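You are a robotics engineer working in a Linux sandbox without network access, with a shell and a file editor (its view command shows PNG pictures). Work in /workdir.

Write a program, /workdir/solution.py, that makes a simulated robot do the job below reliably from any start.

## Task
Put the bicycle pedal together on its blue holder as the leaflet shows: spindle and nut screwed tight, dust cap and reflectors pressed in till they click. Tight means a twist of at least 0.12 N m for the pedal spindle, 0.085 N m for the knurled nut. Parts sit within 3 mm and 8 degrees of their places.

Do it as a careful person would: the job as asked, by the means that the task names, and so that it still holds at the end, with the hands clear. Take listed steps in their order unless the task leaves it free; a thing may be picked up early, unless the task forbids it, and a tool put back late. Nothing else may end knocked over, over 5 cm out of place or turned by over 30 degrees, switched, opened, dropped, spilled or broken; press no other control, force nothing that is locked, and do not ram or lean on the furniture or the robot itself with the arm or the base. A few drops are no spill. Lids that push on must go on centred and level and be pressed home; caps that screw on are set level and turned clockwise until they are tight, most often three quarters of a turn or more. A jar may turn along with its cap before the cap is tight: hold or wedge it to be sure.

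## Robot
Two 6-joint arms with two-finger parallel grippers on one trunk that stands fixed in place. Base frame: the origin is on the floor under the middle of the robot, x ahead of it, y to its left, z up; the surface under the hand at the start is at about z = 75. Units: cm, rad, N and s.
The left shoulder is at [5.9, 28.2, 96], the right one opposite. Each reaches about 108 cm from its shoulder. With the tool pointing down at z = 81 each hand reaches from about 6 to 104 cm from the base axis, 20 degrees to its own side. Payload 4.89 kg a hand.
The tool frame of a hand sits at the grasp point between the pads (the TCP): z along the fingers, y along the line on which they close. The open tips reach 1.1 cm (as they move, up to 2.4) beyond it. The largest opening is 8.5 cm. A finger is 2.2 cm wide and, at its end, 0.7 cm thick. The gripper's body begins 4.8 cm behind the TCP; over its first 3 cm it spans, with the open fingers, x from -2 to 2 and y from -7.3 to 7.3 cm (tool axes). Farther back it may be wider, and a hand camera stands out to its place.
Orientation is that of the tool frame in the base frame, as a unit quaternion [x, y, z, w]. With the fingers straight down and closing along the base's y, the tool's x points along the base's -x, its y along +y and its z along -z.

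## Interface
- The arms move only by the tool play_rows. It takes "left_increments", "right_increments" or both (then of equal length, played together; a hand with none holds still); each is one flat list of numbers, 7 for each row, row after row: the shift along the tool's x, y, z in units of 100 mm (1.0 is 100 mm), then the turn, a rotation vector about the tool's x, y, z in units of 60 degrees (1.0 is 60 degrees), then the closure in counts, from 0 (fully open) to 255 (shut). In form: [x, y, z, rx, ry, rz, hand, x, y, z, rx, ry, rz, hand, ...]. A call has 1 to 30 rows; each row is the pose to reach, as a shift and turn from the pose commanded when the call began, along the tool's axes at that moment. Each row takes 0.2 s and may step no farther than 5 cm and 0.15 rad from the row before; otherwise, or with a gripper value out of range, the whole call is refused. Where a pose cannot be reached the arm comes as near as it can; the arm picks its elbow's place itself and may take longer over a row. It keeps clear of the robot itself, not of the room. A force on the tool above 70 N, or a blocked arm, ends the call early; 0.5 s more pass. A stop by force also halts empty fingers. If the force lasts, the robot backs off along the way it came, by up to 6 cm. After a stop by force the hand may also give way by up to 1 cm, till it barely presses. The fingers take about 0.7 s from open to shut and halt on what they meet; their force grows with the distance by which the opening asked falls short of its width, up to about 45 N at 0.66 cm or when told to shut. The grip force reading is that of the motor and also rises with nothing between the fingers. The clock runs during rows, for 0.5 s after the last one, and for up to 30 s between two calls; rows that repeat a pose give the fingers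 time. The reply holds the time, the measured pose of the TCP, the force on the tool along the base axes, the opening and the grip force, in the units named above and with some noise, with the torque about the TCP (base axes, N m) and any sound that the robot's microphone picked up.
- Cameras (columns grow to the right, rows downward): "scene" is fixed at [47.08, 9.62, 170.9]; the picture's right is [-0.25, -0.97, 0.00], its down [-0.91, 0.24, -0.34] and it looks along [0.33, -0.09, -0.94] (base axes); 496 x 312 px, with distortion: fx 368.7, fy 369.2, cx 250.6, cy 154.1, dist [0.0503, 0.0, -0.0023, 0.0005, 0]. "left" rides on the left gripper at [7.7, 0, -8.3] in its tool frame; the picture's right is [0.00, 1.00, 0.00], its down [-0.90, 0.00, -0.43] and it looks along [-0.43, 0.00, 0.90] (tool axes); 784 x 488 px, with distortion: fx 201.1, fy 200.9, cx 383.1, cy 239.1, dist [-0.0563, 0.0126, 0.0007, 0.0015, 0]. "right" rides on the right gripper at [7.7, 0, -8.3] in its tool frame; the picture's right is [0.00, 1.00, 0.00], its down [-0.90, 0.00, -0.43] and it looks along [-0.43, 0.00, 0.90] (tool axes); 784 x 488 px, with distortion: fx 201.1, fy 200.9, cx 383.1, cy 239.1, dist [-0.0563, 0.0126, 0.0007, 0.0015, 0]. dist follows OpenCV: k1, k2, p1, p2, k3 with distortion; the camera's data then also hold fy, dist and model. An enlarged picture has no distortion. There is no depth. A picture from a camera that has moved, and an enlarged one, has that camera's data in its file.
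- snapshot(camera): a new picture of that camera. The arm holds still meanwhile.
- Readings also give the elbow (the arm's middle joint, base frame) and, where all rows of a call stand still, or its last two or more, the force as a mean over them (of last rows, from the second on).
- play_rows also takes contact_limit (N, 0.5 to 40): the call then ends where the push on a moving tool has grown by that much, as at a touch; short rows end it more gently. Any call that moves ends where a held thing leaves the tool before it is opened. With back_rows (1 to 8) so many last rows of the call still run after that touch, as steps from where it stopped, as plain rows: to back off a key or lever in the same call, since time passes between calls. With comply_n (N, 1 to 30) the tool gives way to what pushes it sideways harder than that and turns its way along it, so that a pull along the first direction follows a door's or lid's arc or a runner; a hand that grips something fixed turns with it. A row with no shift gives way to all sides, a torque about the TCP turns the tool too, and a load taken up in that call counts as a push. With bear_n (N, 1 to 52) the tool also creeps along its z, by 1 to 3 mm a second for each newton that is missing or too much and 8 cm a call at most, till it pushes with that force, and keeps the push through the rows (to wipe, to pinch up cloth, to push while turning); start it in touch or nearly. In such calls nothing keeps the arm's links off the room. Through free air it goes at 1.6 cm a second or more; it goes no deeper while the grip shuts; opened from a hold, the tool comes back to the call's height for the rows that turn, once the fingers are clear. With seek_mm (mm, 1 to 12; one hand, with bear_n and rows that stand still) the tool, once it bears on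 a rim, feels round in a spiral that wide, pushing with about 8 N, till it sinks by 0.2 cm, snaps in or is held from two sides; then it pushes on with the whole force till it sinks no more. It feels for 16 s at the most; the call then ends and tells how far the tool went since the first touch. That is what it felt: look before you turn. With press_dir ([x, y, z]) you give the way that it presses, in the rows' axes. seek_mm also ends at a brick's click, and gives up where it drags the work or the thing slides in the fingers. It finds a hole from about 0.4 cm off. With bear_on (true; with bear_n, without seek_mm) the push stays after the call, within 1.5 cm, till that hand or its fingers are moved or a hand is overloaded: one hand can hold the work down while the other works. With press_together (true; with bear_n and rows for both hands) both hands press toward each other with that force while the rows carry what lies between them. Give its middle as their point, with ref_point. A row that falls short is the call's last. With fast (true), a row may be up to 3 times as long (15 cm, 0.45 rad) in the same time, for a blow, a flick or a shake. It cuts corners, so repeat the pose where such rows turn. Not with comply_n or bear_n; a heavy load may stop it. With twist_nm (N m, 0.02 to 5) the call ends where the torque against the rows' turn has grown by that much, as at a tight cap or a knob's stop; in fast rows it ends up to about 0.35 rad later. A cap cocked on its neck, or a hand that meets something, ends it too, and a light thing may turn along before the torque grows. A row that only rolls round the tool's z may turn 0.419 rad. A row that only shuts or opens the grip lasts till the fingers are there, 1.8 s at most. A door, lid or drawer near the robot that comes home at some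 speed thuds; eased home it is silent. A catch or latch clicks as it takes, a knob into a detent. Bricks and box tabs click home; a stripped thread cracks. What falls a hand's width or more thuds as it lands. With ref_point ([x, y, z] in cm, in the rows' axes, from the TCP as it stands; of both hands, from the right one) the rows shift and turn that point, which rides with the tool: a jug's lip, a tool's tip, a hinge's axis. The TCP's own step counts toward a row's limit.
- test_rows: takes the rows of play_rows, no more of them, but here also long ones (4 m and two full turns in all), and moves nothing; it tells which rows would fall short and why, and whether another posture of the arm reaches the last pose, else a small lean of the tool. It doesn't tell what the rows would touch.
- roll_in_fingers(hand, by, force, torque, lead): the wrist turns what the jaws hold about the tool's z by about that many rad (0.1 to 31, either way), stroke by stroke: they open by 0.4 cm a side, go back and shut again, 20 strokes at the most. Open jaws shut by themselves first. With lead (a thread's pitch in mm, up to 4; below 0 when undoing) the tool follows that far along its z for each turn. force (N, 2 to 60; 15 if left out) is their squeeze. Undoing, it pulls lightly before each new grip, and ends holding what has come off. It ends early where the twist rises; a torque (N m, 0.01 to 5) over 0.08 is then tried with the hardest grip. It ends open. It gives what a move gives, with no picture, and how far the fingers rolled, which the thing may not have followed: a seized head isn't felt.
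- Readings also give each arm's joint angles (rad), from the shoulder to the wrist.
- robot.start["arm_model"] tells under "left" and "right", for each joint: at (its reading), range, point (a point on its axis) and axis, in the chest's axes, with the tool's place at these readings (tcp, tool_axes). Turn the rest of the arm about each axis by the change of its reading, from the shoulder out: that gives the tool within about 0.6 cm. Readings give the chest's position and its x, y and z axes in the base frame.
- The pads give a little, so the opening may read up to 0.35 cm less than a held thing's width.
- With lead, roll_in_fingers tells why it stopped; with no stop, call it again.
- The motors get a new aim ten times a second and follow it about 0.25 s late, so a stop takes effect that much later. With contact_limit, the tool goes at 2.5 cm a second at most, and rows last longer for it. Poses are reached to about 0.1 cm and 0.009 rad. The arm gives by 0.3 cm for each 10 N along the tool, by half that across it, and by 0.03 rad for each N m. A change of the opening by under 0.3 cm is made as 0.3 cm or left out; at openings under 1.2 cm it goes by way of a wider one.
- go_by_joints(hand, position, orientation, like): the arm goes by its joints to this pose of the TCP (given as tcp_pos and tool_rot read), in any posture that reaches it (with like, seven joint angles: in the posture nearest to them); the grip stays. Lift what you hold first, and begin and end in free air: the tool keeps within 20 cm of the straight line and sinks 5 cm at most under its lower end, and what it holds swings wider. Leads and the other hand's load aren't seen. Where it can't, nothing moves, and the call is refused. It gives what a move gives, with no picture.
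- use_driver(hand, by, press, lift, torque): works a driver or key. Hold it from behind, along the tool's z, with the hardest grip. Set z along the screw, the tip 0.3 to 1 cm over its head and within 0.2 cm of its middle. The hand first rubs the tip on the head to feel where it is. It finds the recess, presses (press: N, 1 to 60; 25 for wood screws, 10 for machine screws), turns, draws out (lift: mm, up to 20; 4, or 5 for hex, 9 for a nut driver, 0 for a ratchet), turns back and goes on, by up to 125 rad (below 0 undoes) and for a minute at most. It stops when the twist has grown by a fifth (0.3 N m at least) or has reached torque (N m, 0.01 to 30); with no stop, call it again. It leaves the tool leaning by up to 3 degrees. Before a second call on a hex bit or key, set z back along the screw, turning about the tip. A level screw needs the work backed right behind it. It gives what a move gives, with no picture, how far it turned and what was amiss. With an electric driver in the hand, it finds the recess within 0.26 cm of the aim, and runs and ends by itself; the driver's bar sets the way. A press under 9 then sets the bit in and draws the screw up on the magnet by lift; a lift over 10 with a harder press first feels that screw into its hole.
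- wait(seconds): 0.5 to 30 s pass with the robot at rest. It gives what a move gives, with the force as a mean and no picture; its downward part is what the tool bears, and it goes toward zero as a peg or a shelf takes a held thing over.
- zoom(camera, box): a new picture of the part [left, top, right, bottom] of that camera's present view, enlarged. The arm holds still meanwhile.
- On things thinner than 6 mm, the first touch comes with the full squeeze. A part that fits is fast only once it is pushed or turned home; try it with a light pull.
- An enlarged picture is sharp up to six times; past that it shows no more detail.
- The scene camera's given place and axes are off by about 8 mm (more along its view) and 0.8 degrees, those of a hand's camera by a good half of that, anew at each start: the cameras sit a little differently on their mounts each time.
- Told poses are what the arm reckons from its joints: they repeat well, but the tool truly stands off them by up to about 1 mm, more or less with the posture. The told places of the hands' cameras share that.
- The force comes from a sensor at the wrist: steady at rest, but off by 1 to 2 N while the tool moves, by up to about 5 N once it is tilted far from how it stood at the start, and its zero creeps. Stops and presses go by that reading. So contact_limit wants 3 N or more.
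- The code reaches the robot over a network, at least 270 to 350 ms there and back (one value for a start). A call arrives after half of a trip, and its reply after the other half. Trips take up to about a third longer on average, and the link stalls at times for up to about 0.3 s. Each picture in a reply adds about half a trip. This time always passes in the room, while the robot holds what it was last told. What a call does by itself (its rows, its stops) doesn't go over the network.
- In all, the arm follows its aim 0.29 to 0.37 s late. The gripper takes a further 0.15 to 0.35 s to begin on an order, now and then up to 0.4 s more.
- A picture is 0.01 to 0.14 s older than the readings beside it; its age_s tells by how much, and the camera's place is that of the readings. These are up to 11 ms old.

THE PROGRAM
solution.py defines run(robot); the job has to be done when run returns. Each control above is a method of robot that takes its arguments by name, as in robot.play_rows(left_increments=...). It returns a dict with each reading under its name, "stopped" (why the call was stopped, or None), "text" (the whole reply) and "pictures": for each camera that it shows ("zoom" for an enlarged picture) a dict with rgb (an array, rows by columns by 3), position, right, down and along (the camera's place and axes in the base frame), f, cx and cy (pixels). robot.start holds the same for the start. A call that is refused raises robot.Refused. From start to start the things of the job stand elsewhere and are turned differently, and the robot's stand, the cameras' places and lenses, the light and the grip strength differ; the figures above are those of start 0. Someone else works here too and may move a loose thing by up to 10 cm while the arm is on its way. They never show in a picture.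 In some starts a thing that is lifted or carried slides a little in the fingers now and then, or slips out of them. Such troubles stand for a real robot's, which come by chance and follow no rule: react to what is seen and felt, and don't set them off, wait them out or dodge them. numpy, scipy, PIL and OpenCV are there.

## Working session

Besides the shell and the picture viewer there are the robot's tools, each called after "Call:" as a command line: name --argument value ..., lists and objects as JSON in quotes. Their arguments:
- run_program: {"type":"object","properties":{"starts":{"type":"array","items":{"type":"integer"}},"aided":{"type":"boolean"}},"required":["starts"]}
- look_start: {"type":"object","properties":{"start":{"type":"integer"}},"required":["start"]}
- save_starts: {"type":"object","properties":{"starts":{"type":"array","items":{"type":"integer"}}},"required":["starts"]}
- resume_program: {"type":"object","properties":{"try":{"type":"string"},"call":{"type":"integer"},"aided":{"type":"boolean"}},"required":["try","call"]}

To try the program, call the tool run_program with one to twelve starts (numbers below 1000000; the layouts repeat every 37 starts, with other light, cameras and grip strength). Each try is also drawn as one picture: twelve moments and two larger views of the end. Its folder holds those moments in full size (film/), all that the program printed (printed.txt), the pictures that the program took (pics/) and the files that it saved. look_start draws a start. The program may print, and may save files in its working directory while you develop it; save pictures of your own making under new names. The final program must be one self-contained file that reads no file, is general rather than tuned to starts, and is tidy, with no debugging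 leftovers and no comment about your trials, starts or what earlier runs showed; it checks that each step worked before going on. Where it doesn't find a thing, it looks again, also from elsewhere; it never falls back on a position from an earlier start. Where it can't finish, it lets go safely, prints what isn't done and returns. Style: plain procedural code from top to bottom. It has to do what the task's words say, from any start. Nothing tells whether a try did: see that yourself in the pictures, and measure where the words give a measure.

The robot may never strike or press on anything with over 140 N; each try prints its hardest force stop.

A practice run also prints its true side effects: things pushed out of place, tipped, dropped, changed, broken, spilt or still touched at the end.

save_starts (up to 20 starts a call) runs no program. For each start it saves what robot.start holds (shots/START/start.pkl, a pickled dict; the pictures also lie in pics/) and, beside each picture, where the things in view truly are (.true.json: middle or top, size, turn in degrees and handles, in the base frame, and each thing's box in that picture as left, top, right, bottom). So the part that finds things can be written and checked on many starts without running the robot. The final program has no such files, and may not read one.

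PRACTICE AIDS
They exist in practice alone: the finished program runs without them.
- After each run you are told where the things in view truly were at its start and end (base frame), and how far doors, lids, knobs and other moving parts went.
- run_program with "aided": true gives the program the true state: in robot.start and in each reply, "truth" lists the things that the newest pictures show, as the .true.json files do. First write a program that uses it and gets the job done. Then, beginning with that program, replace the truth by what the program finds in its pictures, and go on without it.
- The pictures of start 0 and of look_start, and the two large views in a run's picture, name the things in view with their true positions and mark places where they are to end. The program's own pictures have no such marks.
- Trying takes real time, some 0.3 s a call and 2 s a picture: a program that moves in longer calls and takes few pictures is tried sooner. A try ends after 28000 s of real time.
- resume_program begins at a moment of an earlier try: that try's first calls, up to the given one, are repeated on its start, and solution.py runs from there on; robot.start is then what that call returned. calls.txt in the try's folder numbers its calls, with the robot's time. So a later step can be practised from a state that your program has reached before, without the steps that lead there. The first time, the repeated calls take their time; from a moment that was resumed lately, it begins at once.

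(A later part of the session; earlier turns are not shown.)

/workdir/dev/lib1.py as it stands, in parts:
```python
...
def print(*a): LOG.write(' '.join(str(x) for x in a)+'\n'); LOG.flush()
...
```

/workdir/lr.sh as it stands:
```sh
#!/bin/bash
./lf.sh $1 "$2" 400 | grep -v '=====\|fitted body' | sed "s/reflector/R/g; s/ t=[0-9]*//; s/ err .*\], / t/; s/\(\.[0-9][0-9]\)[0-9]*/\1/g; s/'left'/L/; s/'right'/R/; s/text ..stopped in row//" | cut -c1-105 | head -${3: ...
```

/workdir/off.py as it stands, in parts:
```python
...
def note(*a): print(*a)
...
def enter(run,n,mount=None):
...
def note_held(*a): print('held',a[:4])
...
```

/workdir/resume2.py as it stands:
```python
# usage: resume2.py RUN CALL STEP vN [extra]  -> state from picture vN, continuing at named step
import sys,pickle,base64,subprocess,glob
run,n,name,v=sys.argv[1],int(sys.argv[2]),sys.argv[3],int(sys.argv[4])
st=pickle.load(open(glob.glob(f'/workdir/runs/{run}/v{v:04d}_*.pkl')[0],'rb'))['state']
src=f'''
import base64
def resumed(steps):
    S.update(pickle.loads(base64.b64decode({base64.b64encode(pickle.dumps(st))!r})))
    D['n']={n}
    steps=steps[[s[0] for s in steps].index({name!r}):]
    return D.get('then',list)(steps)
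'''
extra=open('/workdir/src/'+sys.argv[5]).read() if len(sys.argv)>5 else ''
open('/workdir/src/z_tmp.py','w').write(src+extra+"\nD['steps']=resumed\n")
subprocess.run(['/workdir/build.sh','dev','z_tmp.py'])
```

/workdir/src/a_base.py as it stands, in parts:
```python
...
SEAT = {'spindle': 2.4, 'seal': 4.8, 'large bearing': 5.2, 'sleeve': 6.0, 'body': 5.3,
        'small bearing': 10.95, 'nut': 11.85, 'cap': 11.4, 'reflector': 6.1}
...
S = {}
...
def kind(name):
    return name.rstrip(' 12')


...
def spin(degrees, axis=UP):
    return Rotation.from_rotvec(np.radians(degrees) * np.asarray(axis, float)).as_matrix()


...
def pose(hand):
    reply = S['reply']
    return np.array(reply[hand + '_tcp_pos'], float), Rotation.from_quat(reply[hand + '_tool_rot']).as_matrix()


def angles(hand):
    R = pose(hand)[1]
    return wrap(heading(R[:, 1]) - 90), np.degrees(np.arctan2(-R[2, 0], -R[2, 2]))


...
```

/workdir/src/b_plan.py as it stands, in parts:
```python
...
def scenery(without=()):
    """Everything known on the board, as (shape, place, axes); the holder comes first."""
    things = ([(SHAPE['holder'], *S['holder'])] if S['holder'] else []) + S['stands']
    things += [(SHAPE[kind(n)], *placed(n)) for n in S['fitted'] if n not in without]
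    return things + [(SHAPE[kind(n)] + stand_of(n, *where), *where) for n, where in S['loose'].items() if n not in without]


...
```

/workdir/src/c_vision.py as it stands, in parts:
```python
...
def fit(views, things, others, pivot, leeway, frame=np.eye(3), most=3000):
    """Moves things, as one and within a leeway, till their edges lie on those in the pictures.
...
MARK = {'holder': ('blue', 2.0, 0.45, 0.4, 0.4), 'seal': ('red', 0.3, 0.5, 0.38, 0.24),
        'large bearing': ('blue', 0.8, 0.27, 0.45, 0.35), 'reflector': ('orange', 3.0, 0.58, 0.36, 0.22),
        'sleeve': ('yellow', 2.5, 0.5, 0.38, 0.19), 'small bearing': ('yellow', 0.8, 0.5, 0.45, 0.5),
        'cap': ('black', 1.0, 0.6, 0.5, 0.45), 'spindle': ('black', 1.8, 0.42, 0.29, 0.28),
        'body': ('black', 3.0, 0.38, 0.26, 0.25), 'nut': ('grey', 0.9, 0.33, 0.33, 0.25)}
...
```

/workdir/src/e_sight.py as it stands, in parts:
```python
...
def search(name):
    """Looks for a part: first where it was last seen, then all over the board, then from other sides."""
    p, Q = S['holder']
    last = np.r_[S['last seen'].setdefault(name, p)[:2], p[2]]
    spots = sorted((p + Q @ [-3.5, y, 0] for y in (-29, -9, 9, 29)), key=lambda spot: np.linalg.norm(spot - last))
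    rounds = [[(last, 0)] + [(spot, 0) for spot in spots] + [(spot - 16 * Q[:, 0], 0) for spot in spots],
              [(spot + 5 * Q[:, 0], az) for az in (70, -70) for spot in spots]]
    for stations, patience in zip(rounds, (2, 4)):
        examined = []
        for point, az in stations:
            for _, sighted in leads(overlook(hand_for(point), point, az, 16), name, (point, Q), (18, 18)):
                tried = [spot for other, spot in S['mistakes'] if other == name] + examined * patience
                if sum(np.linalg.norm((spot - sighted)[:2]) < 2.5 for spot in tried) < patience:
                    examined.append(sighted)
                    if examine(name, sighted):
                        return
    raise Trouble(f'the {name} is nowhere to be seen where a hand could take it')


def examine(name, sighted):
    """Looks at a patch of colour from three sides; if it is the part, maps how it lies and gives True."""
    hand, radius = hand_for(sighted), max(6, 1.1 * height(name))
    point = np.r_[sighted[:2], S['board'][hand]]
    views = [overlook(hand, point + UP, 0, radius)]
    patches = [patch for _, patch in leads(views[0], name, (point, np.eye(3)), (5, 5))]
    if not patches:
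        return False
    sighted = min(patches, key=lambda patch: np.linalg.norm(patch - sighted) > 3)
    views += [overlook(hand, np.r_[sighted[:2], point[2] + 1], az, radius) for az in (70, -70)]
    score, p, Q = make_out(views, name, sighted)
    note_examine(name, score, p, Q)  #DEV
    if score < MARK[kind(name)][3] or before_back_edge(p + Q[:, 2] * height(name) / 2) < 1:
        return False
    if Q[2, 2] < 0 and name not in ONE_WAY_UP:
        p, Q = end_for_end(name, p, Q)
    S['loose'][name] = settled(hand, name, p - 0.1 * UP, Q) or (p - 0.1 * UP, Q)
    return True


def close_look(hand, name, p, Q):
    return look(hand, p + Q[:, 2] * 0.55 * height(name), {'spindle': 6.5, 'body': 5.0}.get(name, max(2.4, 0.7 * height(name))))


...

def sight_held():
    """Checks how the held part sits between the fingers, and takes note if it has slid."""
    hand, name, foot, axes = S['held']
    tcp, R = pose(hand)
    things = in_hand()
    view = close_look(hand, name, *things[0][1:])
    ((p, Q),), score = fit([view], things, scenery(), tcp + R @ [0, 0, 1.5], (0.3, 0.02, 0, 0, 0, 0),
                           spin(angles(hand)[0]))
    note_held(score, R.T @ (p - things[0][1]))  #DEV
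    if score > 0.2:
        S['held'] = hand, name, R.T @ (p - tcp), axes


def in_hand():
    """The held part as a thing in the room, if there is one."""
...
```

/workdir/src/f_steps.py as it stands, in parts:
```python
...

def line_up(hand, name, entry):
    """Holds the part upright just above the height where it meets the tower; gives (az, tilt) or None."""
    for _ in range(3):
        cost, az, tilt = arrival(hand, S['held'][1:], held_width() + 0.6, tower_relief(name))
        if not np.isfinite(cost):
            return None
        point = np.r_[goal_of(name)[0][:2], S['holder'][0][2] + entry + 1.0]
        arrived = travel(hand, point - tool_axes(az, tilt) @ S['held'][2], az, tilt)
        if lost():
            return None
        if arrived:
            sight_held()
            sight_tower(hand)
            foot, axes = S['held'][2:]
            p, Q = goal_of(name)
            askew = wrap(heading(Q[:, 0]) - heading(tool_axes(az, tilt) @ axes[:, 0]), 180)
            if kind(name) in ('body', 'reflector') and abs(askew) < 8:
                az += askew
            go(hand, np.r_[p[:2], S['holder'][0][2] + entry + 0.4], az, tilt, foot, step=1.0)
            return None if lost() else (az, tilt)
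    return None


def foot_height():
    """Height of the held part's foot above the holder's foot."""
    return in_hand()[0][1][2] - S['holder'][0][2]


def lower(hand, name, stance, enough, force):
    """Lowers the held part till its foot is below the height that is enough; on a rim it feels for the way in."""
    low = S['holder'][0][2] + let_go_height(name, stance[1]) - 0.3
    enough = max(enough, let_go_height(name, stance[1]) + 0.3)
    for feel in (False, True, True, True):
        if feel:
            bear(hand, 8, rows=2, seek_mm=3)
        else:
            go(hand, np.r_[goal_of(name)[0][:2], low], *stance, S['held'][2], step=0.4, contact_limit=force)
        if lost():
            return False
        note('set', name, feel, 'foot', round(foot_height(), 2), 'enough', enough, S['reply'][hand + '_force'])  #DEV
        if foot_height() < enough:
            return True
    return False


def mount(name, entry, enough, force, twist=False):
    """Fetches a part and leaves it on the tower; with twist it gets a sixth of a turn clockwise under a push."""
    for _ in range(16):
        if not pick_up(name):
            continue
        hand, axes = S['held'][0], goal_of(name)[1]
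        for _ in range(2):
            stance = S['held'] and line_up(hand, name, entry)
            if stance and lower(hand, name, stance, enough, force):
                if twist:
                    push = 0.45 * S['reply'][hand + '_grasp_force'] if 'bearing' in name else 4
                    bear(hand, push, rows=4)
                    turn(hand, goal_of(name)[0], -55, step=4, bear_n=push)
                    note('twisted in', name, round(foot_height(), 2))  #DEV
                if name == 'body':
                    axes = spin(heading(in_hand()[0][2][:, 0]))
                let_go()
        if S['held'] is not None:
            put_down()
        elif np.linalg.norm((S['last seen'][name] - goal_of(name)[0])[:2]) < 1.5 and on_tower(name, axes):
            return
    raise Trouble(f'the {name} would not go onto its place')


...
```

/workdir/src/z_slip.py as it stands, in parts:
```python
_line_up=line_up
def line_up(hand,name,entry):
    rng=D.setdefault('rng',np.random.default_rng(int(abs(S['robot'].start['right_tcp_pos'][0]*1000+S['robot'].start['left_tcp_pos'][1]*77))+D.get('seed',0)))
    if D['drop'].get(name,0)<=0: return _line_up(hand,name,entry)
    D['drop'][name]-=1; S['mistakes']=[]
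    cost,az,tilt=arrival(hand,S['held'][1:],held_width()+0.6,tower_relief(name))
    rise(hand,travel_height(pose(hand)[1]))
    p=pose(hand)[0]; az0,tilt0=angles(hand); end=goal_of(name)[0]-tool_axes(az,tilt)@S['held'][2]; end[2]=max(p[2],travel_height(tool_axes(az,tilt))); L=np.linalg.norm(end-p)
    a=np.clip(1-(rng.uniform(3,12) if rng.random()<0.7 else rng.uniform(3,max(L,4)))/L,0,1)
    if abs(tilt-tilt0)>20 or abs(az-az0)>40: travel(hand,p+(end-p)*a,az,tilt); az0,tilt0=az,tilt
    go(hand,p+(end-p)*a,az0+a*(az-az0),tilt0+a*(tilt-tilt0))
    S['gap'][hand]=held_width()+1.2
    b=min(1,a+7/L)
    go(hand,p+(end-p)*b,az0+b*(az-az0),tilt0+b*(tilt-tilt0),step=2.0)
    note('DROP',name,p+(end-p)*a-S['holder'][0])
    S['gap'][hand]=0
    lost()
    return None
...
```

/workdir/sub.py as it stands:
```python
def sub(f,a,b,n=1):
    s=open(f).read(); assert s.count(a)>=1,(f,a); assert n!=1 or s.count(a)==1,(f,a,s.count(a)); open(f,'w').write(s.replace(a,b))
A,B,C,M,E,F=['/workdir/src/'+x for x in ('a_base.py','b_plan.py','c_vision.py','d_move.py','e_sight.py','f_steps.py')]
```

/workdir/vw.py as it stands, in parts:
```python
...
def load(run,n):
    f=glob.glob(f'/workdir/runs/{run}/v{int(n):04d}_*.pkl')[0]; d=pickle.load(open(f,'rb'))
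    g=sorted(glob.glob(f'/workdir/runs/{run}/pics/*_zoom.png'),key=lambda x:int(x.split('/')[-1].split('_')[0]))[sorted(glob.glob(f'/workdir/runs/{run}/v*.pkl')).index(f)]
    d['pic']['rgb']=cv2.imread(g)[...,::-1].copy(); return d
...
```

Call:
resume_program --try "036_start81" --call 832 --aided true

```text
start 81: the program ran to its end; ended at 2569 s after 133 calls; force stops 0; side effects: none; picture: runs/037_start81/film.png
truly, at the start (base frame, cm): seal ring middle [78.0, 31.0, 77.4], turned -90.0 degrees; large bearing middle [87.0, 38.0, 77.4], turned -90.0 degrees; spacer sleeve middle [92.2, 12.4, 78.7], turned 166.0 degrees; pedal body middle [96.1, -10.9, 79.2], turned 46.0 degrees; small bearing middle [78.0, -4.0, 77.4], turned -90.0 degrees; pedal spindle middle [87.0, 24.0, 82.0], turned -90.0 degrees; knurled nut middle [78.0, -12.0, 77.2], turned -90.0 degrees; dust cap middle [72.8, -13.4, 77.2], turned 50.0 degrees; pedal reflector middle [87.5, -21.0, 79.1], turned -90.0 degrees; pedal reflector middle [92.5, -21.0, 79.1], turned -90.0 degrees; pedal holder middle [84.0, 9.0, 78.0], turned -90.0 degrees; pedal project board middle [84.0, 9.0, 76.7], turned -90.0 degrees
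truly, at the end (base frame, cm): seal ring middle [84.2, 8.8, 81.2], turned -105.0 degrees; large bearing middle [84.1, 8.8, 81.8], turned -98.0 degrees; spacer sleeve middle [84.1, 8.8, 84.6], turned 154.0 degrees; pedal body middle [84.1, 8.8, 84.6], turned 86.0 degrees; small bearing middle [84.1, 8.9, 87.6], turned -96.0 degrees; pedal spindle middle [84.1, 8.9, 83.9], turned -55.0 degrees; knurled nut middle [84.1, 8.9, 88.5], turned -29.0 degrees; dust cap middle [84.1, 8.8, 88.6], turned 46.0 degrees; pedal reflector middle [84.5, 17.9, 77.0], turned -91.0 degrees; pedal reflector middle [83.9, 4.4, 84.8], turned 86.0 degrees
Stopped: the reflector 2 is nowhere to be seen where a hand could take it. Not done: second reflector, last check of the body.
```

```bash
cd /workdir; head -75 runs/037_start81/moves.txt | cut -c1-210 | sed 's/stopped in row//; s/the force on the tool changed.*/touch/'
```

```text
#832 t=2136 ===== second reflector
#833 t=2139.6 l n=15  p=[84.13 13.81 93.56] az=-0.6 tilt=0.2 F=[-0.7, -0.1, 0.7] M=[-0.03, -0.07, -0.02] w=0.0 g=29.9 
#834 t=2140.8 l n=1  p=[84.24 13.75 93.62] az=-0.6 tilt=-0.1 F=[-0.7, -0.3, 0.1] M=[0.02, -0.08, -0.01] w=0.0 g=29.9 
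#835 t=2142.8 l n=5 {'contact_limit': 8} p=[84.12 13.78 91.41] az=-0.0 tilt=0.2 F=[-0.9, -0.3, 0.6] M=[0.04, -0.13, 0.0] w=0.0 g=29.8 
#836 t=2145.1 l n=6 {'contact_limit': 5} p=[84.11 13.8  89.62] az=-0.5 tilt=0.1 F=[-0.8, -0.4, 2.6] M=[0.05, -0.12, 0.01] w=0.0 g=29.7 [" 6 (left hand): touch
#837 t=2147.7 l n=8 {'bear_n': 15} p=[84.16 13.81 89.53] az=-0.6 tilt=0.3 F=[-2.3, 0.6, 14.8] M=[0.04, -0.06, -0.05] w=0.0 g=29.4 
#837 t=2148 press reflector 2 15 -0.17
#838 t=2150.3 l n=8 {'bear_n': 25} p=[84.21 13.84 89.49] az=-0.7 tilt=0.6 F=[-4.0, 2.8, 25.5] M=[0.07, -0.04, -0.13] w=0.0 g=29.7 
#838 t=2150 press reflector 2 25 -0.21
#839 t=2152.9 l n=8 {'bear_n': 35} p=[84.22 13.85 89.45] az=-0.8 tilt=0.9 F=[-4.5, 2.4, 34.6] M=[0.01, -0.03, -0.16] w=0.0 g=29.9 
#839 t=2153 press reflector 2 35 -0.25
#840 t=2155.4 l n=8 {'bear_n': 50} p=[84.27 13.84 89.36] az=-1.2 tilt=1.2 F=[-7.5, 3.4, 49.0] M=[-0.01, 0.03, -0.33] w=0.0 g=30.4 
#840 t=2155 press reflector 2 50 -0.34
#840 t=2155 pressed reflector 2 ('left', (-0.4151348466784839), 0) -0.34 False
#841 t=2156.6 l n=1  p=[84.27 13.81 89.44] az=-0.8 tilt=0.7 F=[-2.3, 1.6, 25.6] M=[-0.02, -0.09, -0.13] w=0.0 g=29.9 
#842 t=2157.8 l n=1  p=[84.17 13.79 89.53] az=-0.5 tilt=0.2 F=[0.7, -0.4, 3.0] M=[0.06, -0.11, -0.02] w=0.0 g=29.5 
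#843 t=2159.0 l n=1  p=[84.15 13.8  90.78] az=-0.5 tilt=0.1 F=[-0.5, -0.4, -0.1] M=[0.08, -0.07, -0.02] w=0.0 g=30.0 
#843 t=2159 TURN OVER reflector 2 ('left', (-90.41513484662156), 50)
#844 t=2160.2 l n=1  p=[84.12 13.78 93.17] az=-0.5 tilt=0.1 F=[-0.9, -0.4, 0.7] M=[0.06, -0.15, -0.01] w=0.0 g=29.8 
#845 t=2164.2 l n=15  p=[84.2  15.31 93.28] az=-90.2 tilt=50.1 F=[0.9, -1.3, 2.3] M=[0.42, 0.1, -0.09] w=1.99 g=0.1 
#846 t=2165.4 l n=1  p=[84.21 15.29 91.38] az=-90.8 tilt=49.8 F=[1.1, -1.9, 0.9] M=[0.33, 0.14, -0.06] w=1.99 g=0.0 
#847 t=2165 tower left 0.56 [84.09  8.92 76.25] -0.5 holder:[84.1, 8.9, 78.0] z76.2 y-90 t0
#847 t=2165 fitted body 0.25 [ 0.04 -0.11  5.3 ] 85.3 body:[84.2, 8.8, 84.5] z81.5 y89 t0
#847 t=2165 fitted body 0.25 [ 0.04 -0.11  5.3 ] 85.3 body:[84.2, 8.8, 84.5] z81.5 y89 t0
#848 t=2170.6 l n=6 {'contact_limit': 4} p=[84.18 15.79 88.76] az=-90.2 tilt=50.0 F=[0.3, -1.3, 1.3] M=[0.32, 0.06, 0.05] w=1.99 g=0.0 
#849 t=2173.4 l n=9 {'contact_limit': 3} p=[84.09 15.16 88.37] az=-90.6 tilt=49.8 F=[0.6, -1.3, 1.5] M=[0.36, 0.08, -0.01] w=1.99 g=0.1 
#850 t=2174.9 l n=1  p=[84.1  15.18 88.4 ] az=-90.5 tilt=49.8 F=[1.0, -1.1, 2.2] M=[0.36, 0.09, -0.04] w=1.6 g=37.2 
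#851 t=2178.9 l n=15 {'contact_limit': 6} p=[84.12 15.18 92.81] az=-90.5 tilt=49.8 F=[1.0, -1.7, 0.7] M=[0.31, 0.13, -0.08] w=1.6 g=37.1 
#851 t=2179 PUT DOWN reflector 2 (([73.14, 17.47, 79.24]), (-90.0), (-40.24000109076141))
#852 t=2180.4 l n=2  p=[84.07 15.16 96.87] az=-90.6 tilt=49.9 F=[0.8, -1.8, 1.9] M=[0.43, 0.1, -0.07] w=1.6 g=36.4 
#853 t=2183.9 l n=13  p=[73.16 17.46 93.32] az=-90.1 tilt=-40.3 F=[0.1, 0.5, -1.0] M=[0.01, -0.07, -0.06] w=1.6 g=36.6 
#854 t=2186.3 l n=7  p=[73.14 17.37 80.66] az=-89.9 tilt=-40.1 F=[0.1, 1.4, -1.4] M=[-0.05, -0.06, -0.03] w=1.6 g=36.8 
#855 t=2189.0 l n=12 {'contact_limit': 4} p=[73.19 17.4  78.7 ] az=-89.8 tilt=-40.2 F=[-0.1, 1.7, 0.3] M=[-0.13, -0.13, -0.07] w=1.6 g=37.1 [" 9 (left hand): touch
#856 t=2190.5 l n=1  p=[73.18 17.4  78.69] az=-89.8 tilt=-40.2 F=[-0.2, 1.6, -0.6] M=[-0.16, -0.12, -0.06] w=2.35 g=0.1 
#857 t=2192.3 l n=4  p=[73.15 15.22 81.36] az=-89.8 tilt=-40.2 F=[-0.5, 1.8, -1.1] M=[-0.11, -0.13, -0.09] w=2.35 g=0.1 
#858 t=2194.1 l n=4  p=[73.15 15.17 93.33] az=-90.0 tilt=-40.1 F=[-0.4, 1.2, -0.9] M=[-0.06, -0.13, -0.1] w=2.4 g=0.0 
#859 t=2198.3 l n=16  p=[ 69.9   18.51 100.09] az=0.1 tilt=19.9 F=[0.3, 0.1, 0.2] M=[0.02, 0.01, -0.04] w=0.0 g=29.7 
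#861 t=2200.1 l n=1  p=[ 68.62  21.45 101.03] az=-0.0 tilt=20.0 F=[0.0, -0.1, 0.5] M=[0.04, -0.03, 0.01] w=0.0 g=29.9 
#863 t=2203.7 l n=11  p=[ 70.85  18.24 100.94] az=70.2 tilt=20.2 F=[0.1, 0.7, 0.2] M=[-0.12, -0.01, -0.04] w=0.0 g=29.5 
#865 t=2209.4 l n=21  p=[ 70.89  24.76 101.05] az=-70.3 tilt=20.3 F=[0.4, -1.4, 1.1] M=[0.27, 0.07, 0.01] w=0.0 g=30.3 
#866 t=2209 examine reflector 2 0.43 [-10.9    9.5    0.43] tilt 91  err (([-0.06, -0.09,  0.16]), 90)
#866 t=2209 plan reflector 2 ('left', np.True_, 4.2, (88.924), -45, ([-0.9 ,  0.  ,  2.18]), (2.800008416191092)) [73.29 23.4  76.54]
#867 t=2245.8 l n=24  p=[73.12 23.59 93.56] az=82.7 tilt=-41.9 F=[0.7, -1.7, 1.1] M=[0.34, 0.11, -0.05] w=2.81 g=0.2 
#868 t=2246.9 l n=1  p=[73.37 23.51 93.23] az=88.7 tilt=-44.8 F=[0.5, -1.6, 1.0] M=[0.3, 0.06, -0.03] w=2.81 g=0.1 
#869 t=2248.9 l n=5  p=[73.35 23.49 81.56] az=89.2 tilt=-44.9 F=[0.8, -1.6, 2.3] M=[0.46, 0.13, -0.04] w=2.81 g=0.1 
#870 t=2249 sight reflector 2 l 0.65 err (([0.03, 0.14, 0.04]), 90, (9.0)) 
#871 t=2250.8 l n=1  p=[73.19 23.62 80.51] az=89.1 tilt=-45.4 F=[0.9, -2.1, 1.7] M=[0.43, 0.11, -0.05] w=2.81 g=0.1 
#872 t=2252.5 l n=4 {'contact_limit': 6} p=[73.14 23.58 78.69] az=89.1 tilt=-44.9 F=[1.0, -1.7, 1.8] M=[0.39, 0.13, -0.06] w=2.81 g=0.1 
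#873 t=2252 sight reflector 2 l 0.66 err (([0.02, 0.14, 0.04]), 90, (9.0)) 
#874 t=2254.9 l n=4 {'contact_limit': 4} p=[73.14 23.59 78.63] az=89.1 tilt=-44.9 F=[0.7, -1.7, 2.6] M=[0.37, 0.12, -0.04] w=2.81 g=0.3 [" 4 (left hand): touch
#875 t=2256.5 l n=1  p=[73.13 23.61 78.68] az=89.1 tilt=-44.9 F=[0.5, -1.2, 3.2] M=[0.37, 0.13, -0.05] w=1.6 g=36.9 
#876 t=2258.9 l n=7  p=[73.15 23.5  97.33] az=89.1 tilt=-44.9 F=[0.8, -1.7, 0.9] M=[0.29, 0.12, -0.08] w=1.6 g=36.9 
#877 t=2264.6 l n=24  p=[82.32 16.93 96.22] az=-59.8 tilt=29.3 F=[0.8, -1.3, 0.9] M=[0.24, 0.14, 0.0] w=1.6 g=36.9 
#878 t=2266.7 l n=5  p=[84.14 15.51 95.98] az=-90.5 tilt=45.1 F=[0.9, -1.6, 1.5] M=[0.37, 0.11, -0.08] w=1.6 g=36.6 
#879 t=2267 held reflector 2 0.59 [-0.25 -0.01  0.25] true slide (([-0.04,  0.1 ,  0.  ]), 1, (-0.5)) 
#880 t=2267 tower left 0.64 [84.09  8.87 76.25] -0.6 holder:[84.1, 8.9, 78.0] z76.2 y-90 t0
#880 t=2267 fitted body 0.42 [ 0.04 -0.04  5.3 ] 88.9 body:[84.2, 8.8, 84.5] z81.5 y89 t0
#881 t=2269.8 l n=4  p=[84.28 15.83 92.84] az=-91.0 tilt=45.2 F=[0.9, -1.3, 1.5] M=[0.34, 0.13, -0.05] w=1.6 g=36.5 
#882 t=2272.0 l n=10 {'contact_limit': 5} p=[84.31 15.81 91.27] az=-91.1 tilt=45.3 F=[1.1, -1.6, 2.7] M=[0.25, 0.12, -0.07] w=1.6 g=36.4 [" 7 (left hand): touch
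#882 t=2272 set reflector 2 False foot 9.91 enough 9.0 [1.1, -1.6, 2.7]
#883 t=2289.5 l n=2 {'bear_n': 8, 'seek_mm': 3} p=[84.33 15.59 91.04] az=-91.4 tilt=45.2 F=[2.0, 0.9, 9.0] M=[0.25, 0.12, -0.06] w=1.6 g=37.1 ['the left tool went since the first touch: [0.03, -0.27, -0.21]']
#883 t=2290    text ['the left tool went since the first touch: [0.03, -0.27, -0.21]']
#883 t=2290 set reflector 2 True foot 9.67 enough 9.0 [2.0, 0.9, 9.0]
#884 t=2306.7 l n=2 {'bear_n': 8, 'seek_mm': 3} p=[84.55 15.49 90.88] az=-92.3 tilt=45.4 F=[0.5, 1.2, 8.5] M=[0.32, 0.11, -0.05] w=1.6 g=36.8 ['the left tool went since the first touch: [0.23, -0.09, -0.19]']
#884 t=2307    text ['the left tool went since the first touch: [0.23, -0.09, -0.19]']
#884 t=2307 set reflector 2 True foot 9.52 enough 9.0 [0.5, 1.2, 8.5]
#885 t=2323.9 l n=2 {'bear_n': 8, 'seek_mm': 3} p=[84.31 15.38 90.68] az=-90.3 tilt=45.7 F=[1.9, -5.4, 8.9] M=[-0.04, 0.18, -0.06] w=1.6 g=36.6 ['the left tool went since the first touch: [-0.23, -0.1, -0.16]']
#885 t=2324    text ['the left tool went since the first touch: [-0.23, -0.1, -0.16]']
#885 t=2324 set reflector 2 True foot 9.34 enough 9.0 [1.9, -5.4, 8.9]
#886 t=2325.3 l n=2  p=[84.25 15.43 95.57] az=-90.8 tilt=45.0 F=[0.6, -1.4, 1.1] M=[0.3, 0.1, -0.04] w=1.6 g=37.1 
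#887 t=2326.5 l n=1  p=[84.25 15.45 95.89] az=-90.8 tilt=45.0 F=[0.3, -0.7, 0.6] M=[0.19, 0.08, 0.0] w=1.6 g=36.8 
#888 t=2327.6 l n=1  p=[84.25 15.8  95.98] az=-91.2 tilt=45.3 F=[1.0, -2.0, 0.5] M=[0.32, 0.13, -0.08] w=1.6 g=37.1 
#889 t=2328 held reflector 2 0.35 [ 0.21  0.03 -0.21] true slide (([ 0.09,  0.13, -0.83]), 9, (0.8)) SLID
#890 t=2328 tower left 0.62 [84.09  8.9  76.25] -0.6 holder:[84.1, 8.9, 78.0] z76.2 y-90 t0
#890 t=2328 fitted body 0.41 [ 0.06 -0.04  5.3 ] 87.0 body:[84.1, 8.8, 84.6] z81.5 y87 t0
```

```bash
cd /workdir; python3 - <<'EOF'
import glob,re,numpy as np,collections
rows=[]
for f in sorted(glob.glob('runs/0[23]*/moves.txt')):
    tilt=None
    for l in open(f):
        m=re.search(r'tilt=(\S+) F',l)
        if m: tilt=float(m.group(1))
        m=re.search(r'#(\d+) t=\d+ held (\D+?)( \d)? (\S+) \[([^\]]*)\] true slide \(\(\[([^\]]*)\]\), (\d+)',l)
        if m:
            d0=np.array(m.group(5).split(),float); tr=np.array(m.group(6).replace(',',' ').split(),float); t=np.radians(tilt)
            hx=lambda v: v[0]*np.cos(t)-v[2]*np.sin(t); hz=lambda v: v[0]*np.sin(t)+v[2]*np.cos(t)
            rows.append((f[5:-10],int(m.group(1)),m.group(2),round(tilt),float(m.group(4)),hx(d0),hx(tr),hz(tr),int(m.group(7))))
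G=collections.defaultdict(list)
for r in rows: G[r[2],int(round(r[3]/15)*15)].append(r)
for k,v in sorted(G.items()):
    a=np.array([r[5:8] for r in v]); print(k,len(v),'est %.2f+-%.2f'%(a[:,0].mean(),a[:,0].std()),'true %.2f+-%.2f'%(a[:,1].mean(),a[:,1].std()),'down %.2f+-%.2f'%(a[:,2].mean(),a[:,2].std()),'err sd %.2f'%(a[:,0]-a[:,1]).std())
for r in rows:
    if max(abs(r[5]),abs(r[6]),abs(r[7]))>0.2 or 2<r[8]<177: print(r[:5],np.round(r[5:8],2),r[8])
EOF
```

```text
('body', -45) 1 est -0.02+-0.00 true -0.07+-0.00 down 0.11+-0.00 err sd 0.00
('body', 0) 2 est -0.00+-0.06 true -0.05+-0.04 down -0.05+-0.01 err sd 0.02
('body', 15) 9 est -0.02+-0.09 true 0.01+-0.07 down -0.06+-0.04 err sd 0.11
('body', 30) 5 est -0.11+-0.11 true -0.02+-0.07 down -0.05+-0.04 err sd 0.14
('body', 45) 5 est -0.12+-0.19 true -0.06+-0.06 down -0.03+-0.08 err sd 0.15
('body', 60) 1 est 0.06+-0.00 true 0.08+-0.00 down -0.10+-0.00 err sd 0.00
('cap', 0) 19 est 0.01+-0.05 true -0.01+-0.05 down 0.03+-0.04 err sd 0.04
('large bearing', 15) 23 est -0.01+-0.08 true 0.02+-0.04 down 0.00+-0.05 err sd 0.07
('nut', 0) 19 est 0.00+-0.05 true -0.03+-0.06 down -0.05+-0.05 err sd 0.07
('nut', 15) 2 est -0.08+-0.03 true -0.02+-0.01 down -0.07+-0.00 err sd 0.02
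('reflector', -45) 2 est 0.10+-0.08 true -0.01+-0.09 down 0.06+-0.07 err sd 0.00
('reflector', 0) 14 est -0.12+-0.16 true -0.02+-0.05 down -0.02+-0.06 err sd 0.14
('reflector', 15) 8 est -0.14+-0.13 true 0.00+-0.04 down 0.07+-0.17 err sd 0.14
('reflector', 30) 11 est 0.01+-0.11 true 0.14+-0.09 down -0.01+-0.04 err sd 0.14
('reflector', 45) 5 est -0.14+-0.23 true 0.12+-0.27 down -0.11+-0.21 err sd 0.08
('seal', 0) 5 est 0.07+-0.05 true 0.87+-1.75 down 2.88+-5.59 err sd 1.72
('seal', 30) 27 est -0.04+-0.14 true 0.05+-0.17 down -0.03+-0.08 err sd 0.19
('sleeve', 0) 10 est 0.00+-0.04 true -0.01+-0.04 down 0.04+-0.05 err sd 0.07
('sleeve', 15) 7 est -0.03+-0.02 true -0.00+-0.05 down 0.00+-0.03 err sd 0.05
('sleeve', 30) 4 est -0.01+-0.06 true 0.01+-0.01 down 0.03+-0.04 err sd 0.06
('sleeve', 45) 1 est -0.03+-0.00 true 0.03+-0.00 down 0.11+-0.00 err sd 0.00
('small bearing', 0) 22 est 0.02+-0.05 true 0.00+-0.04 down 0.00+-0.05 err sd 0.04
('small bearing', 15) 1 est 0.00+-0.00 true 0.01+-0.00 down 0.12+-0.00 err sd 0.00
('spindle', 0) 29 est -0.01+-0.03 true -0.00+-0.04 down -0.07+-0.05 err sd 0.04
('spindle', 15) 2 est 0.00+-0.05 true -0.05+-0.04 down -0.03+-0.02 err sd 0.00
('spindle', 45) 3 est 0.01+-0.26 true -0.01+-0.06 down -0.01+-0.05 err sd 0.24
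('024_start1', 216, 'body', 25, 0.11) [-0.26  0.08 -0.02] 0
('024_start1', 434, 'reflector', 20, 0.66) [-0.23 -0.   -0.05] 1
('024_start1', 467, 'reflector', 35, 0.64) [ 0.28 -0.01 -0.04] 1
('024_start10', 383, 'reflector', 3, 0.71) [-0.32  0.02 -0.06] 1
('024_start10', 408, 'reflector', 15, 0.69) [-0.32  0.06 -0.  ] 1
('024_start12', 379, 'reflector', 15, 0.72) [-0.01  0.03  0.51] 1
('024_start12', 410, 'reflector', 3, 0.78) [-0.24 -0.05  0.01] 1
('024_start15', 390, 'reflector', 10, 0.72) [-0.22  0.01 -0.01] 0
('024_start15', 582, 'reflector', 25, 0.68) [-0.04  0.21 -0.03] 0
('024_start15', 608, 'reflector', 25, 0.7) [0.07 0.22 0.01] 0
('024_start15', 660, 'reflector', 25, 0.67) [-0.01  0.23 -0.04] 1
('024_start18', 374, 'reflector', 6, 0.75) [-0.22 -0.06  0.02] 0
('024_start18', 402, 'reflector', 0, 0.54) [-0.27 -0.09 -0.07] 1
('024_start3', 226, 'body', 45, 0.11) [-0.31 -0.1  -0.06] 1
('024_start3', 410, 'reflector', 3, 0.66) [-0.33 -0.04 -0.16] 0
('024_start3', 435, 'reflector', 15, 0.68) [-0.27 -0.02  0.03] 1
('024_start7', 170, 'seal', 25, 0.48) [-0.29  0.06 -0.06] 8
('024_start7', 195, 'seal', 25, 0.38) [-0.31  0.37 -0.13] 17
('024_start7', 221, 'seal', 25, 0.08) [ 0.42  0.76 -0.27] 79
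('024_start8', 404, 'reflector', 3, 0.61) [-0.24 -0.01 -0.  ] 0
('029_start55', 102, 'spindle', 44, 0.19) [0.38 0.02 0.02] 13
('030_start56', 153, 'spindle', 44, 0.44) [-0.21 -0.1  -0.08] 0
('032_start55', 183, 'seal', 0, 0.49) [0.04 0.08 0.24] 0
('034_start54', 164, 'seal', 0, 0.01) [ 0.13  4.37 14.05] 0
('036_start81', 565, 'reflector', 45, 0.63) [-0.33 -0.05 -0.08] 0
('036_start83', 285, 'body', 45, 0.33) [-0.33 -0.08  0.12] 0
('036_start84', 148, 'seal', 25, 0.7) [-0.38  0.18 -0.25] 1
('037_start81', 879, 'reflector', 45, 0.59) [-0.35 -0.03 -0.03] 1
('037_start81', 889, 'reflector', 45, 0.35) [ 0.3   0.65 -0.52] 9
```

```bash
cd /workdir; cat > t20.py <<'EOF'
from off import *
import re,collections
from multiprocessing import Pool
def job(a):
    run,n,tr=a
    d=enter(run,n); view=d['view']; hand,name,foot,axes=S['held']; tcp,R=pose(hand); L=spin(angles(hand)[0])
    out=[]
    for slide in ([0,0,0],[0,0,-0.5],[0.45,0,0],[-0.45,0,0]):
        S['held']=hand,name,foot-R.T@L@np.array(slide,float),axes; things=in_hand(); r=[]
        for lee in ((0.01,0.01,0),(0.01,0.01,0.6),(0.5,0.01,0),(0.5,0.01,0.6)):
            if lee==(0.01,0.01,0): lee=(0,0.01,0)
            ((p,Q),),sc=fit([view],things,scenery(),tcp+R@[0,0,1.5],(*lee,0,0,0),L)
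            dd=(p-things[0][1])@L; r.append((sc,dd[0],dd[2]))
        out.append(r)
    return run,n,kind(name),round(angles(hand)[1]),tr,np.array(out)
jobs=[]
for f in sorted(glob.glob('runs/0[23]*/moves.txt')):
    if f<'runs/024': continue
    for l in open(f):
        m=re.search(r'#(\d+) t=\d+ held (\D+?)( \d)? (\S+) \[([^\]]*)\] true slide \(\(\[([^\]]*)\]\), (\d+)',l)
        if m: jobs.append((f[5:-10],int(m.group(1)),np.r_[np.array(m.group(6).replace(',',' ').split(),float),int(m.group(7))]))
def safe(a):
    try: return job(a)
    except Exception as e: print(a[:2],repr(e))
with Pool(2) as P: res=[r for r in P.map(safe,jobs,4) if r]
pickle.dump(res,open('dev/t20.pkl','wb')); print(len(res))
EOF
time OMP_NUM_THREADS=1 OPENBLAS_NUM_THREADS=1 python3 t20.py 2>&1 | tail -5
cat > t21.py <<'EOF'
import pickle,numpy as np,collections
np.set_printoptions(precision=2,suppress=True,linewidth=200)
res=pickle.load(open('dev/t20.pkl','rb')); G=collections.defaultdict(list)
for run,n,k,tilt,tr,o in res:
    if np.linalg.norm(tr[:3])<0.25 and not 2<tr[3]<177: G[k,'lo' if tilt<33 else 'hi'].append(o)
for k,v in sorted(G.items()):
    v=np.array(v); print(k,len(v))
    for i,nm in enumerate(('none','down','x+')):
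        a=v[:,i]; f=lambda x:'%5.2f/%.2f'%(x.mean(),x.std())
        print('   ',nm.ljust(4),'s0',f(a[:,0,0]),'| z:',f(a[:,1,0]-a[:,0,0]),f(a[:,1,2]),'| x:',f(a[:,2,0]-a[:,0,0]),f(a[:,2,1]),'| xz:',f(a[:,3,0]-a[:,0,0]),f(a[:,3,1]),f(a[:,3,2]))
EOF
python3 t21.py
```

```text
237
('body', 'hi') 5
    none s0  0.20/0.06 | z:  0.07/0.07 -0.02/0.12 | x:  0.04/0.05  0.13/0.28 | xz:  0.08/0.08  0.01/0.17 -0.02/0.13
    down s0  0.10/0.03 | z:  0.17/0.08 -0.46/0.03 | x:  0.04/0.06  0.13/0.23 | xz:  0.17/0.08  0.04/0.15 -0.46/0.04
    x+   s0  0.14/0.04 | z:  0.09/0.05  0.02/0.06 | x:  0.09/0.06  0.47/0.13 | xz:  0.13/0.07  0.44/0.12 -0.02/0.12
('body', 'lo') 17
    none s0  0.30/0.14 | z:  0.07/0.05  0.01/0.06 | x:  0.05/0.05  0.05/0.10 | xz:  0.07/0.05  0.04/0.14  0.04/0.09
    down s0  0.15/0.08 | z:  0.22/0.11 -0.48/0.05 | x:  0.03/0.04 -0.20/0.22 | xz:  0.22/0.11 -0.00/0.07 -0.47/0.05
    x+   s0  0.15/0.08 | z:  0.12/0.07  0.14/0.21 | x:  0.20/0.10  0.48/0.08 | xz:  0.22/0.10  0.44/0.08  0.03/0.05
('cap', 'lo') 19
    none s0  0.57/0.18 | z:  0.14/0.18 -0.06/0.07 | x:  0.10/0.17 -0.01/0.05 | xz:  0.10/0.19 -0.02/0.14  0.00/0.16
    down s0  0.10/0.08 | z:  0.60/0.18 -0.53/0.15 | x:  0.26/0.11 -0.37/0.12 | xz:  0.55/0.15 -0.02/0.14 -0.50/0.15
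    x+   s0  0.07/0.06 | z:  0.30/0.06  0.41/0.08 | x:  0.60/0.11  0.44/0.05 | xz:  0.58/0.15  0.42/0.15  0.02/0.16
('large bearing', 'lo') 23
    none s0  0.58/0.24 | z:  0.32/0.25 -0.02/0.04 | x:  0.31/0.25  0.01/0.08 | xz:  0.32/0.25  0.04/0.06 -0.02/0.04
    down s0 -0.00/0.01 | z:  0.90/0.02 -0.52/0.04 | x:  0.03/0.08  0.14/0.21 | xz:  0.90/0.02  0.04/0.06 -0.52/0.04
    x+   s0 -0.03/0.03 | z:  0.93/0.04 -0.01/0.04 | x:  0.92/0.03  0.46/0.08 | xz:  0.93/0.04  0.49/0.06 -0.02/0.04
('nut', 'lo') 21
    none s0  0.50/0.12 | z:  0.11/0.11  0.01/0.06 | x:  0.10/0.11  0.01/0.06 | xz:  0.11/0.12 -0.01/0.12  0.01/0.12
    down s0 -0.10/0.06 | z:  0.71/0.08 -0.49/0.06 | x:  0.62/0.12 -0.47/0.06 | xz:  0.70/0.08 -0.08/0.16 -0.41/0.18
    x+   s0 -0.08/0.04 | z:  0.64/0.06  0.41/0.11 | x:  0.69/0.06  0.46/0.05 | xz:  0.69/0.06  0.38/0.15  0.08/0.17
('reflector', 'hi') 5
    none s0  0.43/0.16 | z:  0.19/0.09  0.10/0.12 | x:  0.17/0.09  0.17/0.25 | xz:  0.21/0.07  0.02/0.35  0.17/0.17
    down s0  0.39/0.15 | z:  0.22/0.13 -0.40/0.12 | x:  0.03/0.12 -0.08/0.45 | xz:  0.22/0.14  0.18/0.19 -0.41/0.14
    x+   s0  0.36/0.13 | z:  0.02/0.04  0.19/0.14 | x:  0.24/0.24  0.38/0.52 | xz:  0.27/0.22  0.39/0.47  0.21/0.22
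('reflector', 'lo') 33
    none s0  0.60/0.14 | z:  0.05/0.04  0.03/0.22 | x:  0.05/0.07  0.08/0.20 | xz:  0.07/0.09  0.11/0.30 -0.12/0.30
    down s0  0.56/0.13 | z:  0.10/0.05 -0.42/0.20 | x:  0.04/0.07 -0.10/0.38 | xz:  0.11/0.06  0.04/0.29 -0.44/0.25
    x+   s0  0.44/0.15 | z:  0.13/0.09  0.06/0.31 | x:  0.19/0.12  0.46/0.20 | xz:  0.21/0.14  0.41/0.28  0.01/0.27
('seal', 'lo') 26
    none s0  0.47/0.13 | z:  0.17/0.11 -0.11/0.06 | x:  0.11/0.11  0.02/0.06 | xz:  0.18/0.11  0.21/0.10 -0.13/0.09
    down s0  0.03/0.05 | z:  0.61/0.09 -0.61/0.06 | x:  0.06/0.08 -0.24/0.26 | xz:  0.61/0.09  0.19/0.09 -0.61/0.07
    x+   s0  0.04/0.02 | z:  0.42/0.12  0.13/0.10 | x:  0.55/0.11  0.47/0.06 | xz:  0.60/0.09  0.62/0.09 -0.11/0.08
('sleeve', 'hi') 1
    none s0  0.43/0.00 | z:  0.14/0.00 -0.06/0.00 | x: -0.01/0.00  0.03/0.00 | xz:  0.14/0.00  0.19/0.00 -0.06/0.00
    down s0  0.28/0.00 | z:  0.29/0.00 -0.56/0.00 | x:  0.04/0.00  0.54/0.00 | xz:  0.29/0.00  0.19/0.00 -0.56/0.00
    x+   s0  0.26/0.00 | z:  0.28/0.00 -0.04/0.00 | x:  0.16/0.00  0.48/0.00 | xz:  0.32/0.00  0.64/0.00 -0.06/0.00
('sleeve', 'lo') 21
    none s0  0.53/0.10 | z:  0.09/0.07 -0.08/0.07 | x:  0.04/0.06  0.01/0.04 | xz:  0.08/0.08  0.09/0.06 -0.09/0.07
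    down s0  0.29/0.05 | z:  0.33/0.08 -0.58/0.07 | x:  0.10/0.07 -0.26/0.18 | xz:  0.33/0.08  0.08/0.05 -0.58/0.07
    x+   s0  0.20/0.10 | z:  0.25/0.12  0.15/0.13 | x:  0.37/0.13  0.46/0.05 | xz:  0.41/0.11  0.53/0.05 -0.08/0.07
('small bearing', 'lo') 23
    none s0  0.73/0.21 | z:  0.19/0.21 -0.03/0.05 | x:  0.18/0.21 -0.01/0.05 | xz:  0.19/0.21  0.01/0.07 -0.03/0.06
    down s0 -0.02/0.01 | z:  0.94/0.02 -0.53/0.05 | x:  0.51/0.05 -0.39/0.06 | xz:  0.94/0.02  0.01/0.06 -0.52/0.06
    x+   s0 -0.02/0.01 | z:  0.94/0.02 -0.01/0.05 | x:  0.93/0.02  0.44/0.05 | xz:  0.94/0.01  0.46/0.06 -0.02/0.06
('spindle', 'hi') 2
    none s0  0.30/0.00 | z:  0.09/0.05  0.02/0.02 | x:  0.09/0.05  0.17/0.04 | xz:  0.15/0.05  0.49/0.04 -0.15/0.00
    down s0  0.13/0.03 | z:  0.26/0.01 -0.47/0.01 | x:  0.15/0.01 -0.71/0.01 | xz:  0.30/0.01  0.43/0.07 -0.62/0.01
    x+   s0  0.18/0.01 | z:  0.18/0.03  0.13/0.03 | x:  0.21/0.03  0.62/0.04 | xz:  0.21/0.03  0.59/0.09  0.01/0.02
('spindle', 'lo') 31
    none s0  0.45/0.04 | z:  0.01/0.02  0.03/0.06 | x:  0.01/0.01  0.01/0.03 | xz:  0.01/0.02 -0.01/0.06  0.03/0.11
    down s0  0.24/0.03 | z:  0.22/0.03 -0.47/0.09 | x:  0.11/0.02 -0.22/0.04 | xz:  0.22/0.04 -0.01/0.06 -0.46/0.10
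    x+   s0  0.16/0.03 | z:  0.29/0.04  0.11/0.09 | x:  0.30/0.03  0.46/0.03 | xz:  0.30/0.04  0.44/0.06  0.04/0.10
real	3m24.529s
user	6m34.982s
sys	0m7.326s
```

```bash
cd /workdir; tail -n +76 runs/037_start81/moves.txt | grep -v ' n=.*w=0.0 ' | cut -c1-210 | sed 's/stopped in row//; s/the force on the tool changed.*/touch/' | head -50
```

```text
#891 t=2330.7 l n=4  p=[84.39 15.51 92.79] az=-93.1 tilt=45.3 F=[0.8, -1.6, 1.6] M=[0.39, 0.12, -0.06] w=1.6 g=36.6 
#892 t=2333.2 l n=10 {'contact_limit': 5} p=[84.42 15.62 90.55] az=-93.2 tilt=45.1 F=[0.3, -1.0, 1.1] M=[0.25, 0.04, -0.04] w=1.6 g=36.8 [" 9 (left hand): touch
#892 t=2333 set reflector 2 False foot 9.18 enough 9.0 [0.3, -1.0, 1.1]
#893 t=2344.7 l n=2 {'bear_n': 8, 'seek_mm': 3} p=[84.42 16.39 82.54] az=-93.7 tilt=45.9 F=[0.9, -1.3, 1.5] M=[0.36, 0.13, -0.06] w=1.6 g=36.7 ['the left tool went since the first touch: [-0.07, 0.61, -5.95]']
#893 t=2345    text ['the left tool went since the first touch: [-0.07, 0.61, -5.95]']
#893 t=2345 set reflector 2 True foot 1.2 enough 9.0 [0.9, -1.3, 1.5]
#894 t=2346.2 l n=1  p=[84.42 16.39 82.54] az=-93.7 tilt=45.9 F=[1.2, -1.5, 1.7] M=[0.39, 0.14, -0.09] w=2.35 g=0.0 
#895 t=2348.0 l n=4  p=[84.55 18.9  85.06] az=-93.6 tilt=46.0 F=[0.7, -2.0, 0.9] M=[0.34, 0.1, -0.06] w=2.35 g=0.0 
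#896 t=2349.6 l n=3  p=[84.54 18.89 93.2 ] az=-93.6 tilt=45.7 F=[0.9, -1.5, 1.2] M=[0.31, 0.12, -0.09] w=2.35 g=0.1 
#897 t=2353.6 l n=15  p=[83.09  8.89 97.15] az=0.2 tilt=14.7 F=[0.0, 0.2, 0.3] M=[-0.02, -0.01, 0.0] w=5.96 g=0.1 
#898 t=2354.8 l n=1  p=[83.12  8.9  97.16] az=-0.2 tilt=15.1 F=[0.3, 0.1, 0.7] M=[0.02, 0.03, 0.01] w=5.96 g=0.1 
#899 t=2355 tower left 0.84 [84.08  8.82 76.25] -0.4 holder:[84.1, 8.9, 78.0] z76.2 y-90 t0
#899 t=2355 fitted body 0.42 [ 0.02 -0.03  5.3 ] 86.3 body:[84.1, 8.8, 84.6] z81.5 y86 t0
#900 t=2355 fitted reflector 2 0.03 [0.31 4.45 7.22] 88.5 reflector:[84.5, 17.9, 77.0] z76.2 y-91 t102
#901 t=2357.3 l n=1  p=[83.04  8.81 97.04] az=0.2 tilt=14.9 F=[0.2, 0.0, 0.0] M=[0.03, 0.0, -0.02] w=5.96 g=0.1 
#902 t=2358.5 l n=1  p=[83.05  8.81 97.18] az=-0.4 tilt=15.4 F=[0.0, -0.2, 0.0] M=[0.05, -0.07, -0.03] w=5.96 g=0.0 
#903 t=2358 tower left 0.87 [84.05  8.83 76.25] -0.4 holder:[84.1, 8.9, 78.0] z76.2 y-90 t0
#903 t=2358 fitted body 0.42 [ 0.01 -0.03  5.3 ] 86.2 body:[84.1, 8.8, 84.6] z81.5 y86 t0
#904 t=2358 fitted reflector 2 0.03 [0.35 4.43 7.19] 88.4 reflector:[84.5, 17.9, 77.0] z76.2 y-91 t102
#918 t=2381 examine reflector 2 0.30 [0.37 6.45 1.04] tilt 102 leans err (([ 0.11, -0.19, -0.24]), 102)
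#930 t=2436 examine reflector 2 0.33 [-0.28  8.87  4.41] tilt 151 leans err (([-0.28, -1.32,  1.48]), 102)
#946 t=2498 examine reflector 2 0.36 [ 0.67 11.36  0.06] tilt 78 leans err (([ 0.08, -0.15, -0.18]), 102)
#963 t=2564 STOPPED the reflector 2 is nowhere to be seen where a hand could take it
#964 t=2564    truth cap:[84.1, 8.8, 88.6] z87.6 y46 t0 | reflector:[84.5, 17.9, 77.0] z76.2 y-91 t102 | reflector:[83.9, 4.4, 84.8] z82.3 y86 t0 | holder:[84.1, 8.9, 78.0] z76.2 y-90 t0
```

```bash
cd /workdir; python3 - <<'EOF'
from sub import *
sub(E,'''def sight_held():
    """Checks how the held part sits between the fingers, and takes note if it has slid."""
    hand, name, foot, axes = S['held']
    tcp, R = pose(hand)
    things = in_hand()
    view = close_look(hand, name, *things[0][1:])
    ((p, Q),), score = fit([view], things, scenery(), tcp + R @ [0, 0, 1.5], (0.3, 0.02, 0, 0, 0, 0),
                           spin(angles(hand)[0]))
    note_held(score, R.T @ (p - things[0][1]))  #DEV
    if score > 0.2:
        S['held'] = hand, name, R.T @ (p - tcp), axes
''','''def sight_held(suspect):
    """Checks how the held part sits between the fingers, and takes note if it has slid down or across.

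    A shift across shows poorly on flat parts and at a low angle; there it counts only if one is suspected.
    """
    hand, name, foot, axes = S['held']
    (tcp, R), (az, tilt), things = pose(hand), angles(hand), in_hand()
    view = close_look(hand, name, *things[0][1:])
    (down, down_score), (across, score) = (fit([view], things, scenery(), tcp + R @ [0, 0, 1.5], leeway, spin(az))
                                           for leeway in ((0.02, 0.02, 0.6, 0, 0, 0), (0.3, 0.02, 0, 0, 0, 0)))
    note_held(score, R.T @ (across[0][0] - things[0][1]))  #DEV
    note('   down', round(down_score, 2), round(down[0][0][2] - things[0][1][2], 2))  #DEV
    if down_score > max(score, 0.2) and abs(down[0][0][2] - things[0][1][2]) > 0.25 + 0.2 * (kind(name) == 'reflector'):
        S['held'] = hand, name, R.T @ (down[0][0] - tcp), axes
    elif score > 0.2 and (suspect or tilt < 33 and kind(name) not in ('body', 'reflector')):
        S['held'] = hand, name, R.T @ (across[0][0] - tcp), axes
''')
sub(F,"def line_up(hand, name, entry):","def line_up(hand, name, entry, again):")
sub(F,"            sight_held()\n","            sight_held(again)\n")
sub(F,'''        for _ in range(2):
            stance = S['held'] and line_up(hand, name, entry)''','''        for again in (False, True):
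            stance = S['held'] and line_up(hand, name, entry, again)''')
sub(F,'''        if foot_height() < enough:
            return True
''','''        if foot_height() < enough:
            return foot_height() > SEAT[kind(name)] - 1
''')
sub(E,'''    for stations, patience in zip(rounds, (2, 4)):''','''    for stations, patience, strictness in zip(rounds, (2, 4), (1.0, 0.75)):''')
sub(E,"                    if examine(name, sighted):","                    if examine(name, sighted, strictness * MARK[kind(name)][3]):")
sub(E,'''def examine(name, sighted):
    """Looks at a patch of colour from three sides; if it is the part, maps how it lies and gives True."""''','''def examine(name, sighted, least):
    """Looks at a patch of colour from three sides; if the part scores enough there, maps how it lies and gives True."""''')
sub(E,"    if score < MARK[kind(name)][3] or before_back_edge","    if score < least or before_back_edge")
s=open('src/z_slip.py').read().replace("def line_up(hand,name,entry):","def line_up(hand,name,entry,again):").replace("_line_up(hand,name,entry)","_line_up(hand,name,entry,again)"); open('src/z_slip.py','w').write(s)
EOF
python3 resume2.py 036_start81 832 'second reflector' 832
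```

```text
1942 ../solution.py
```

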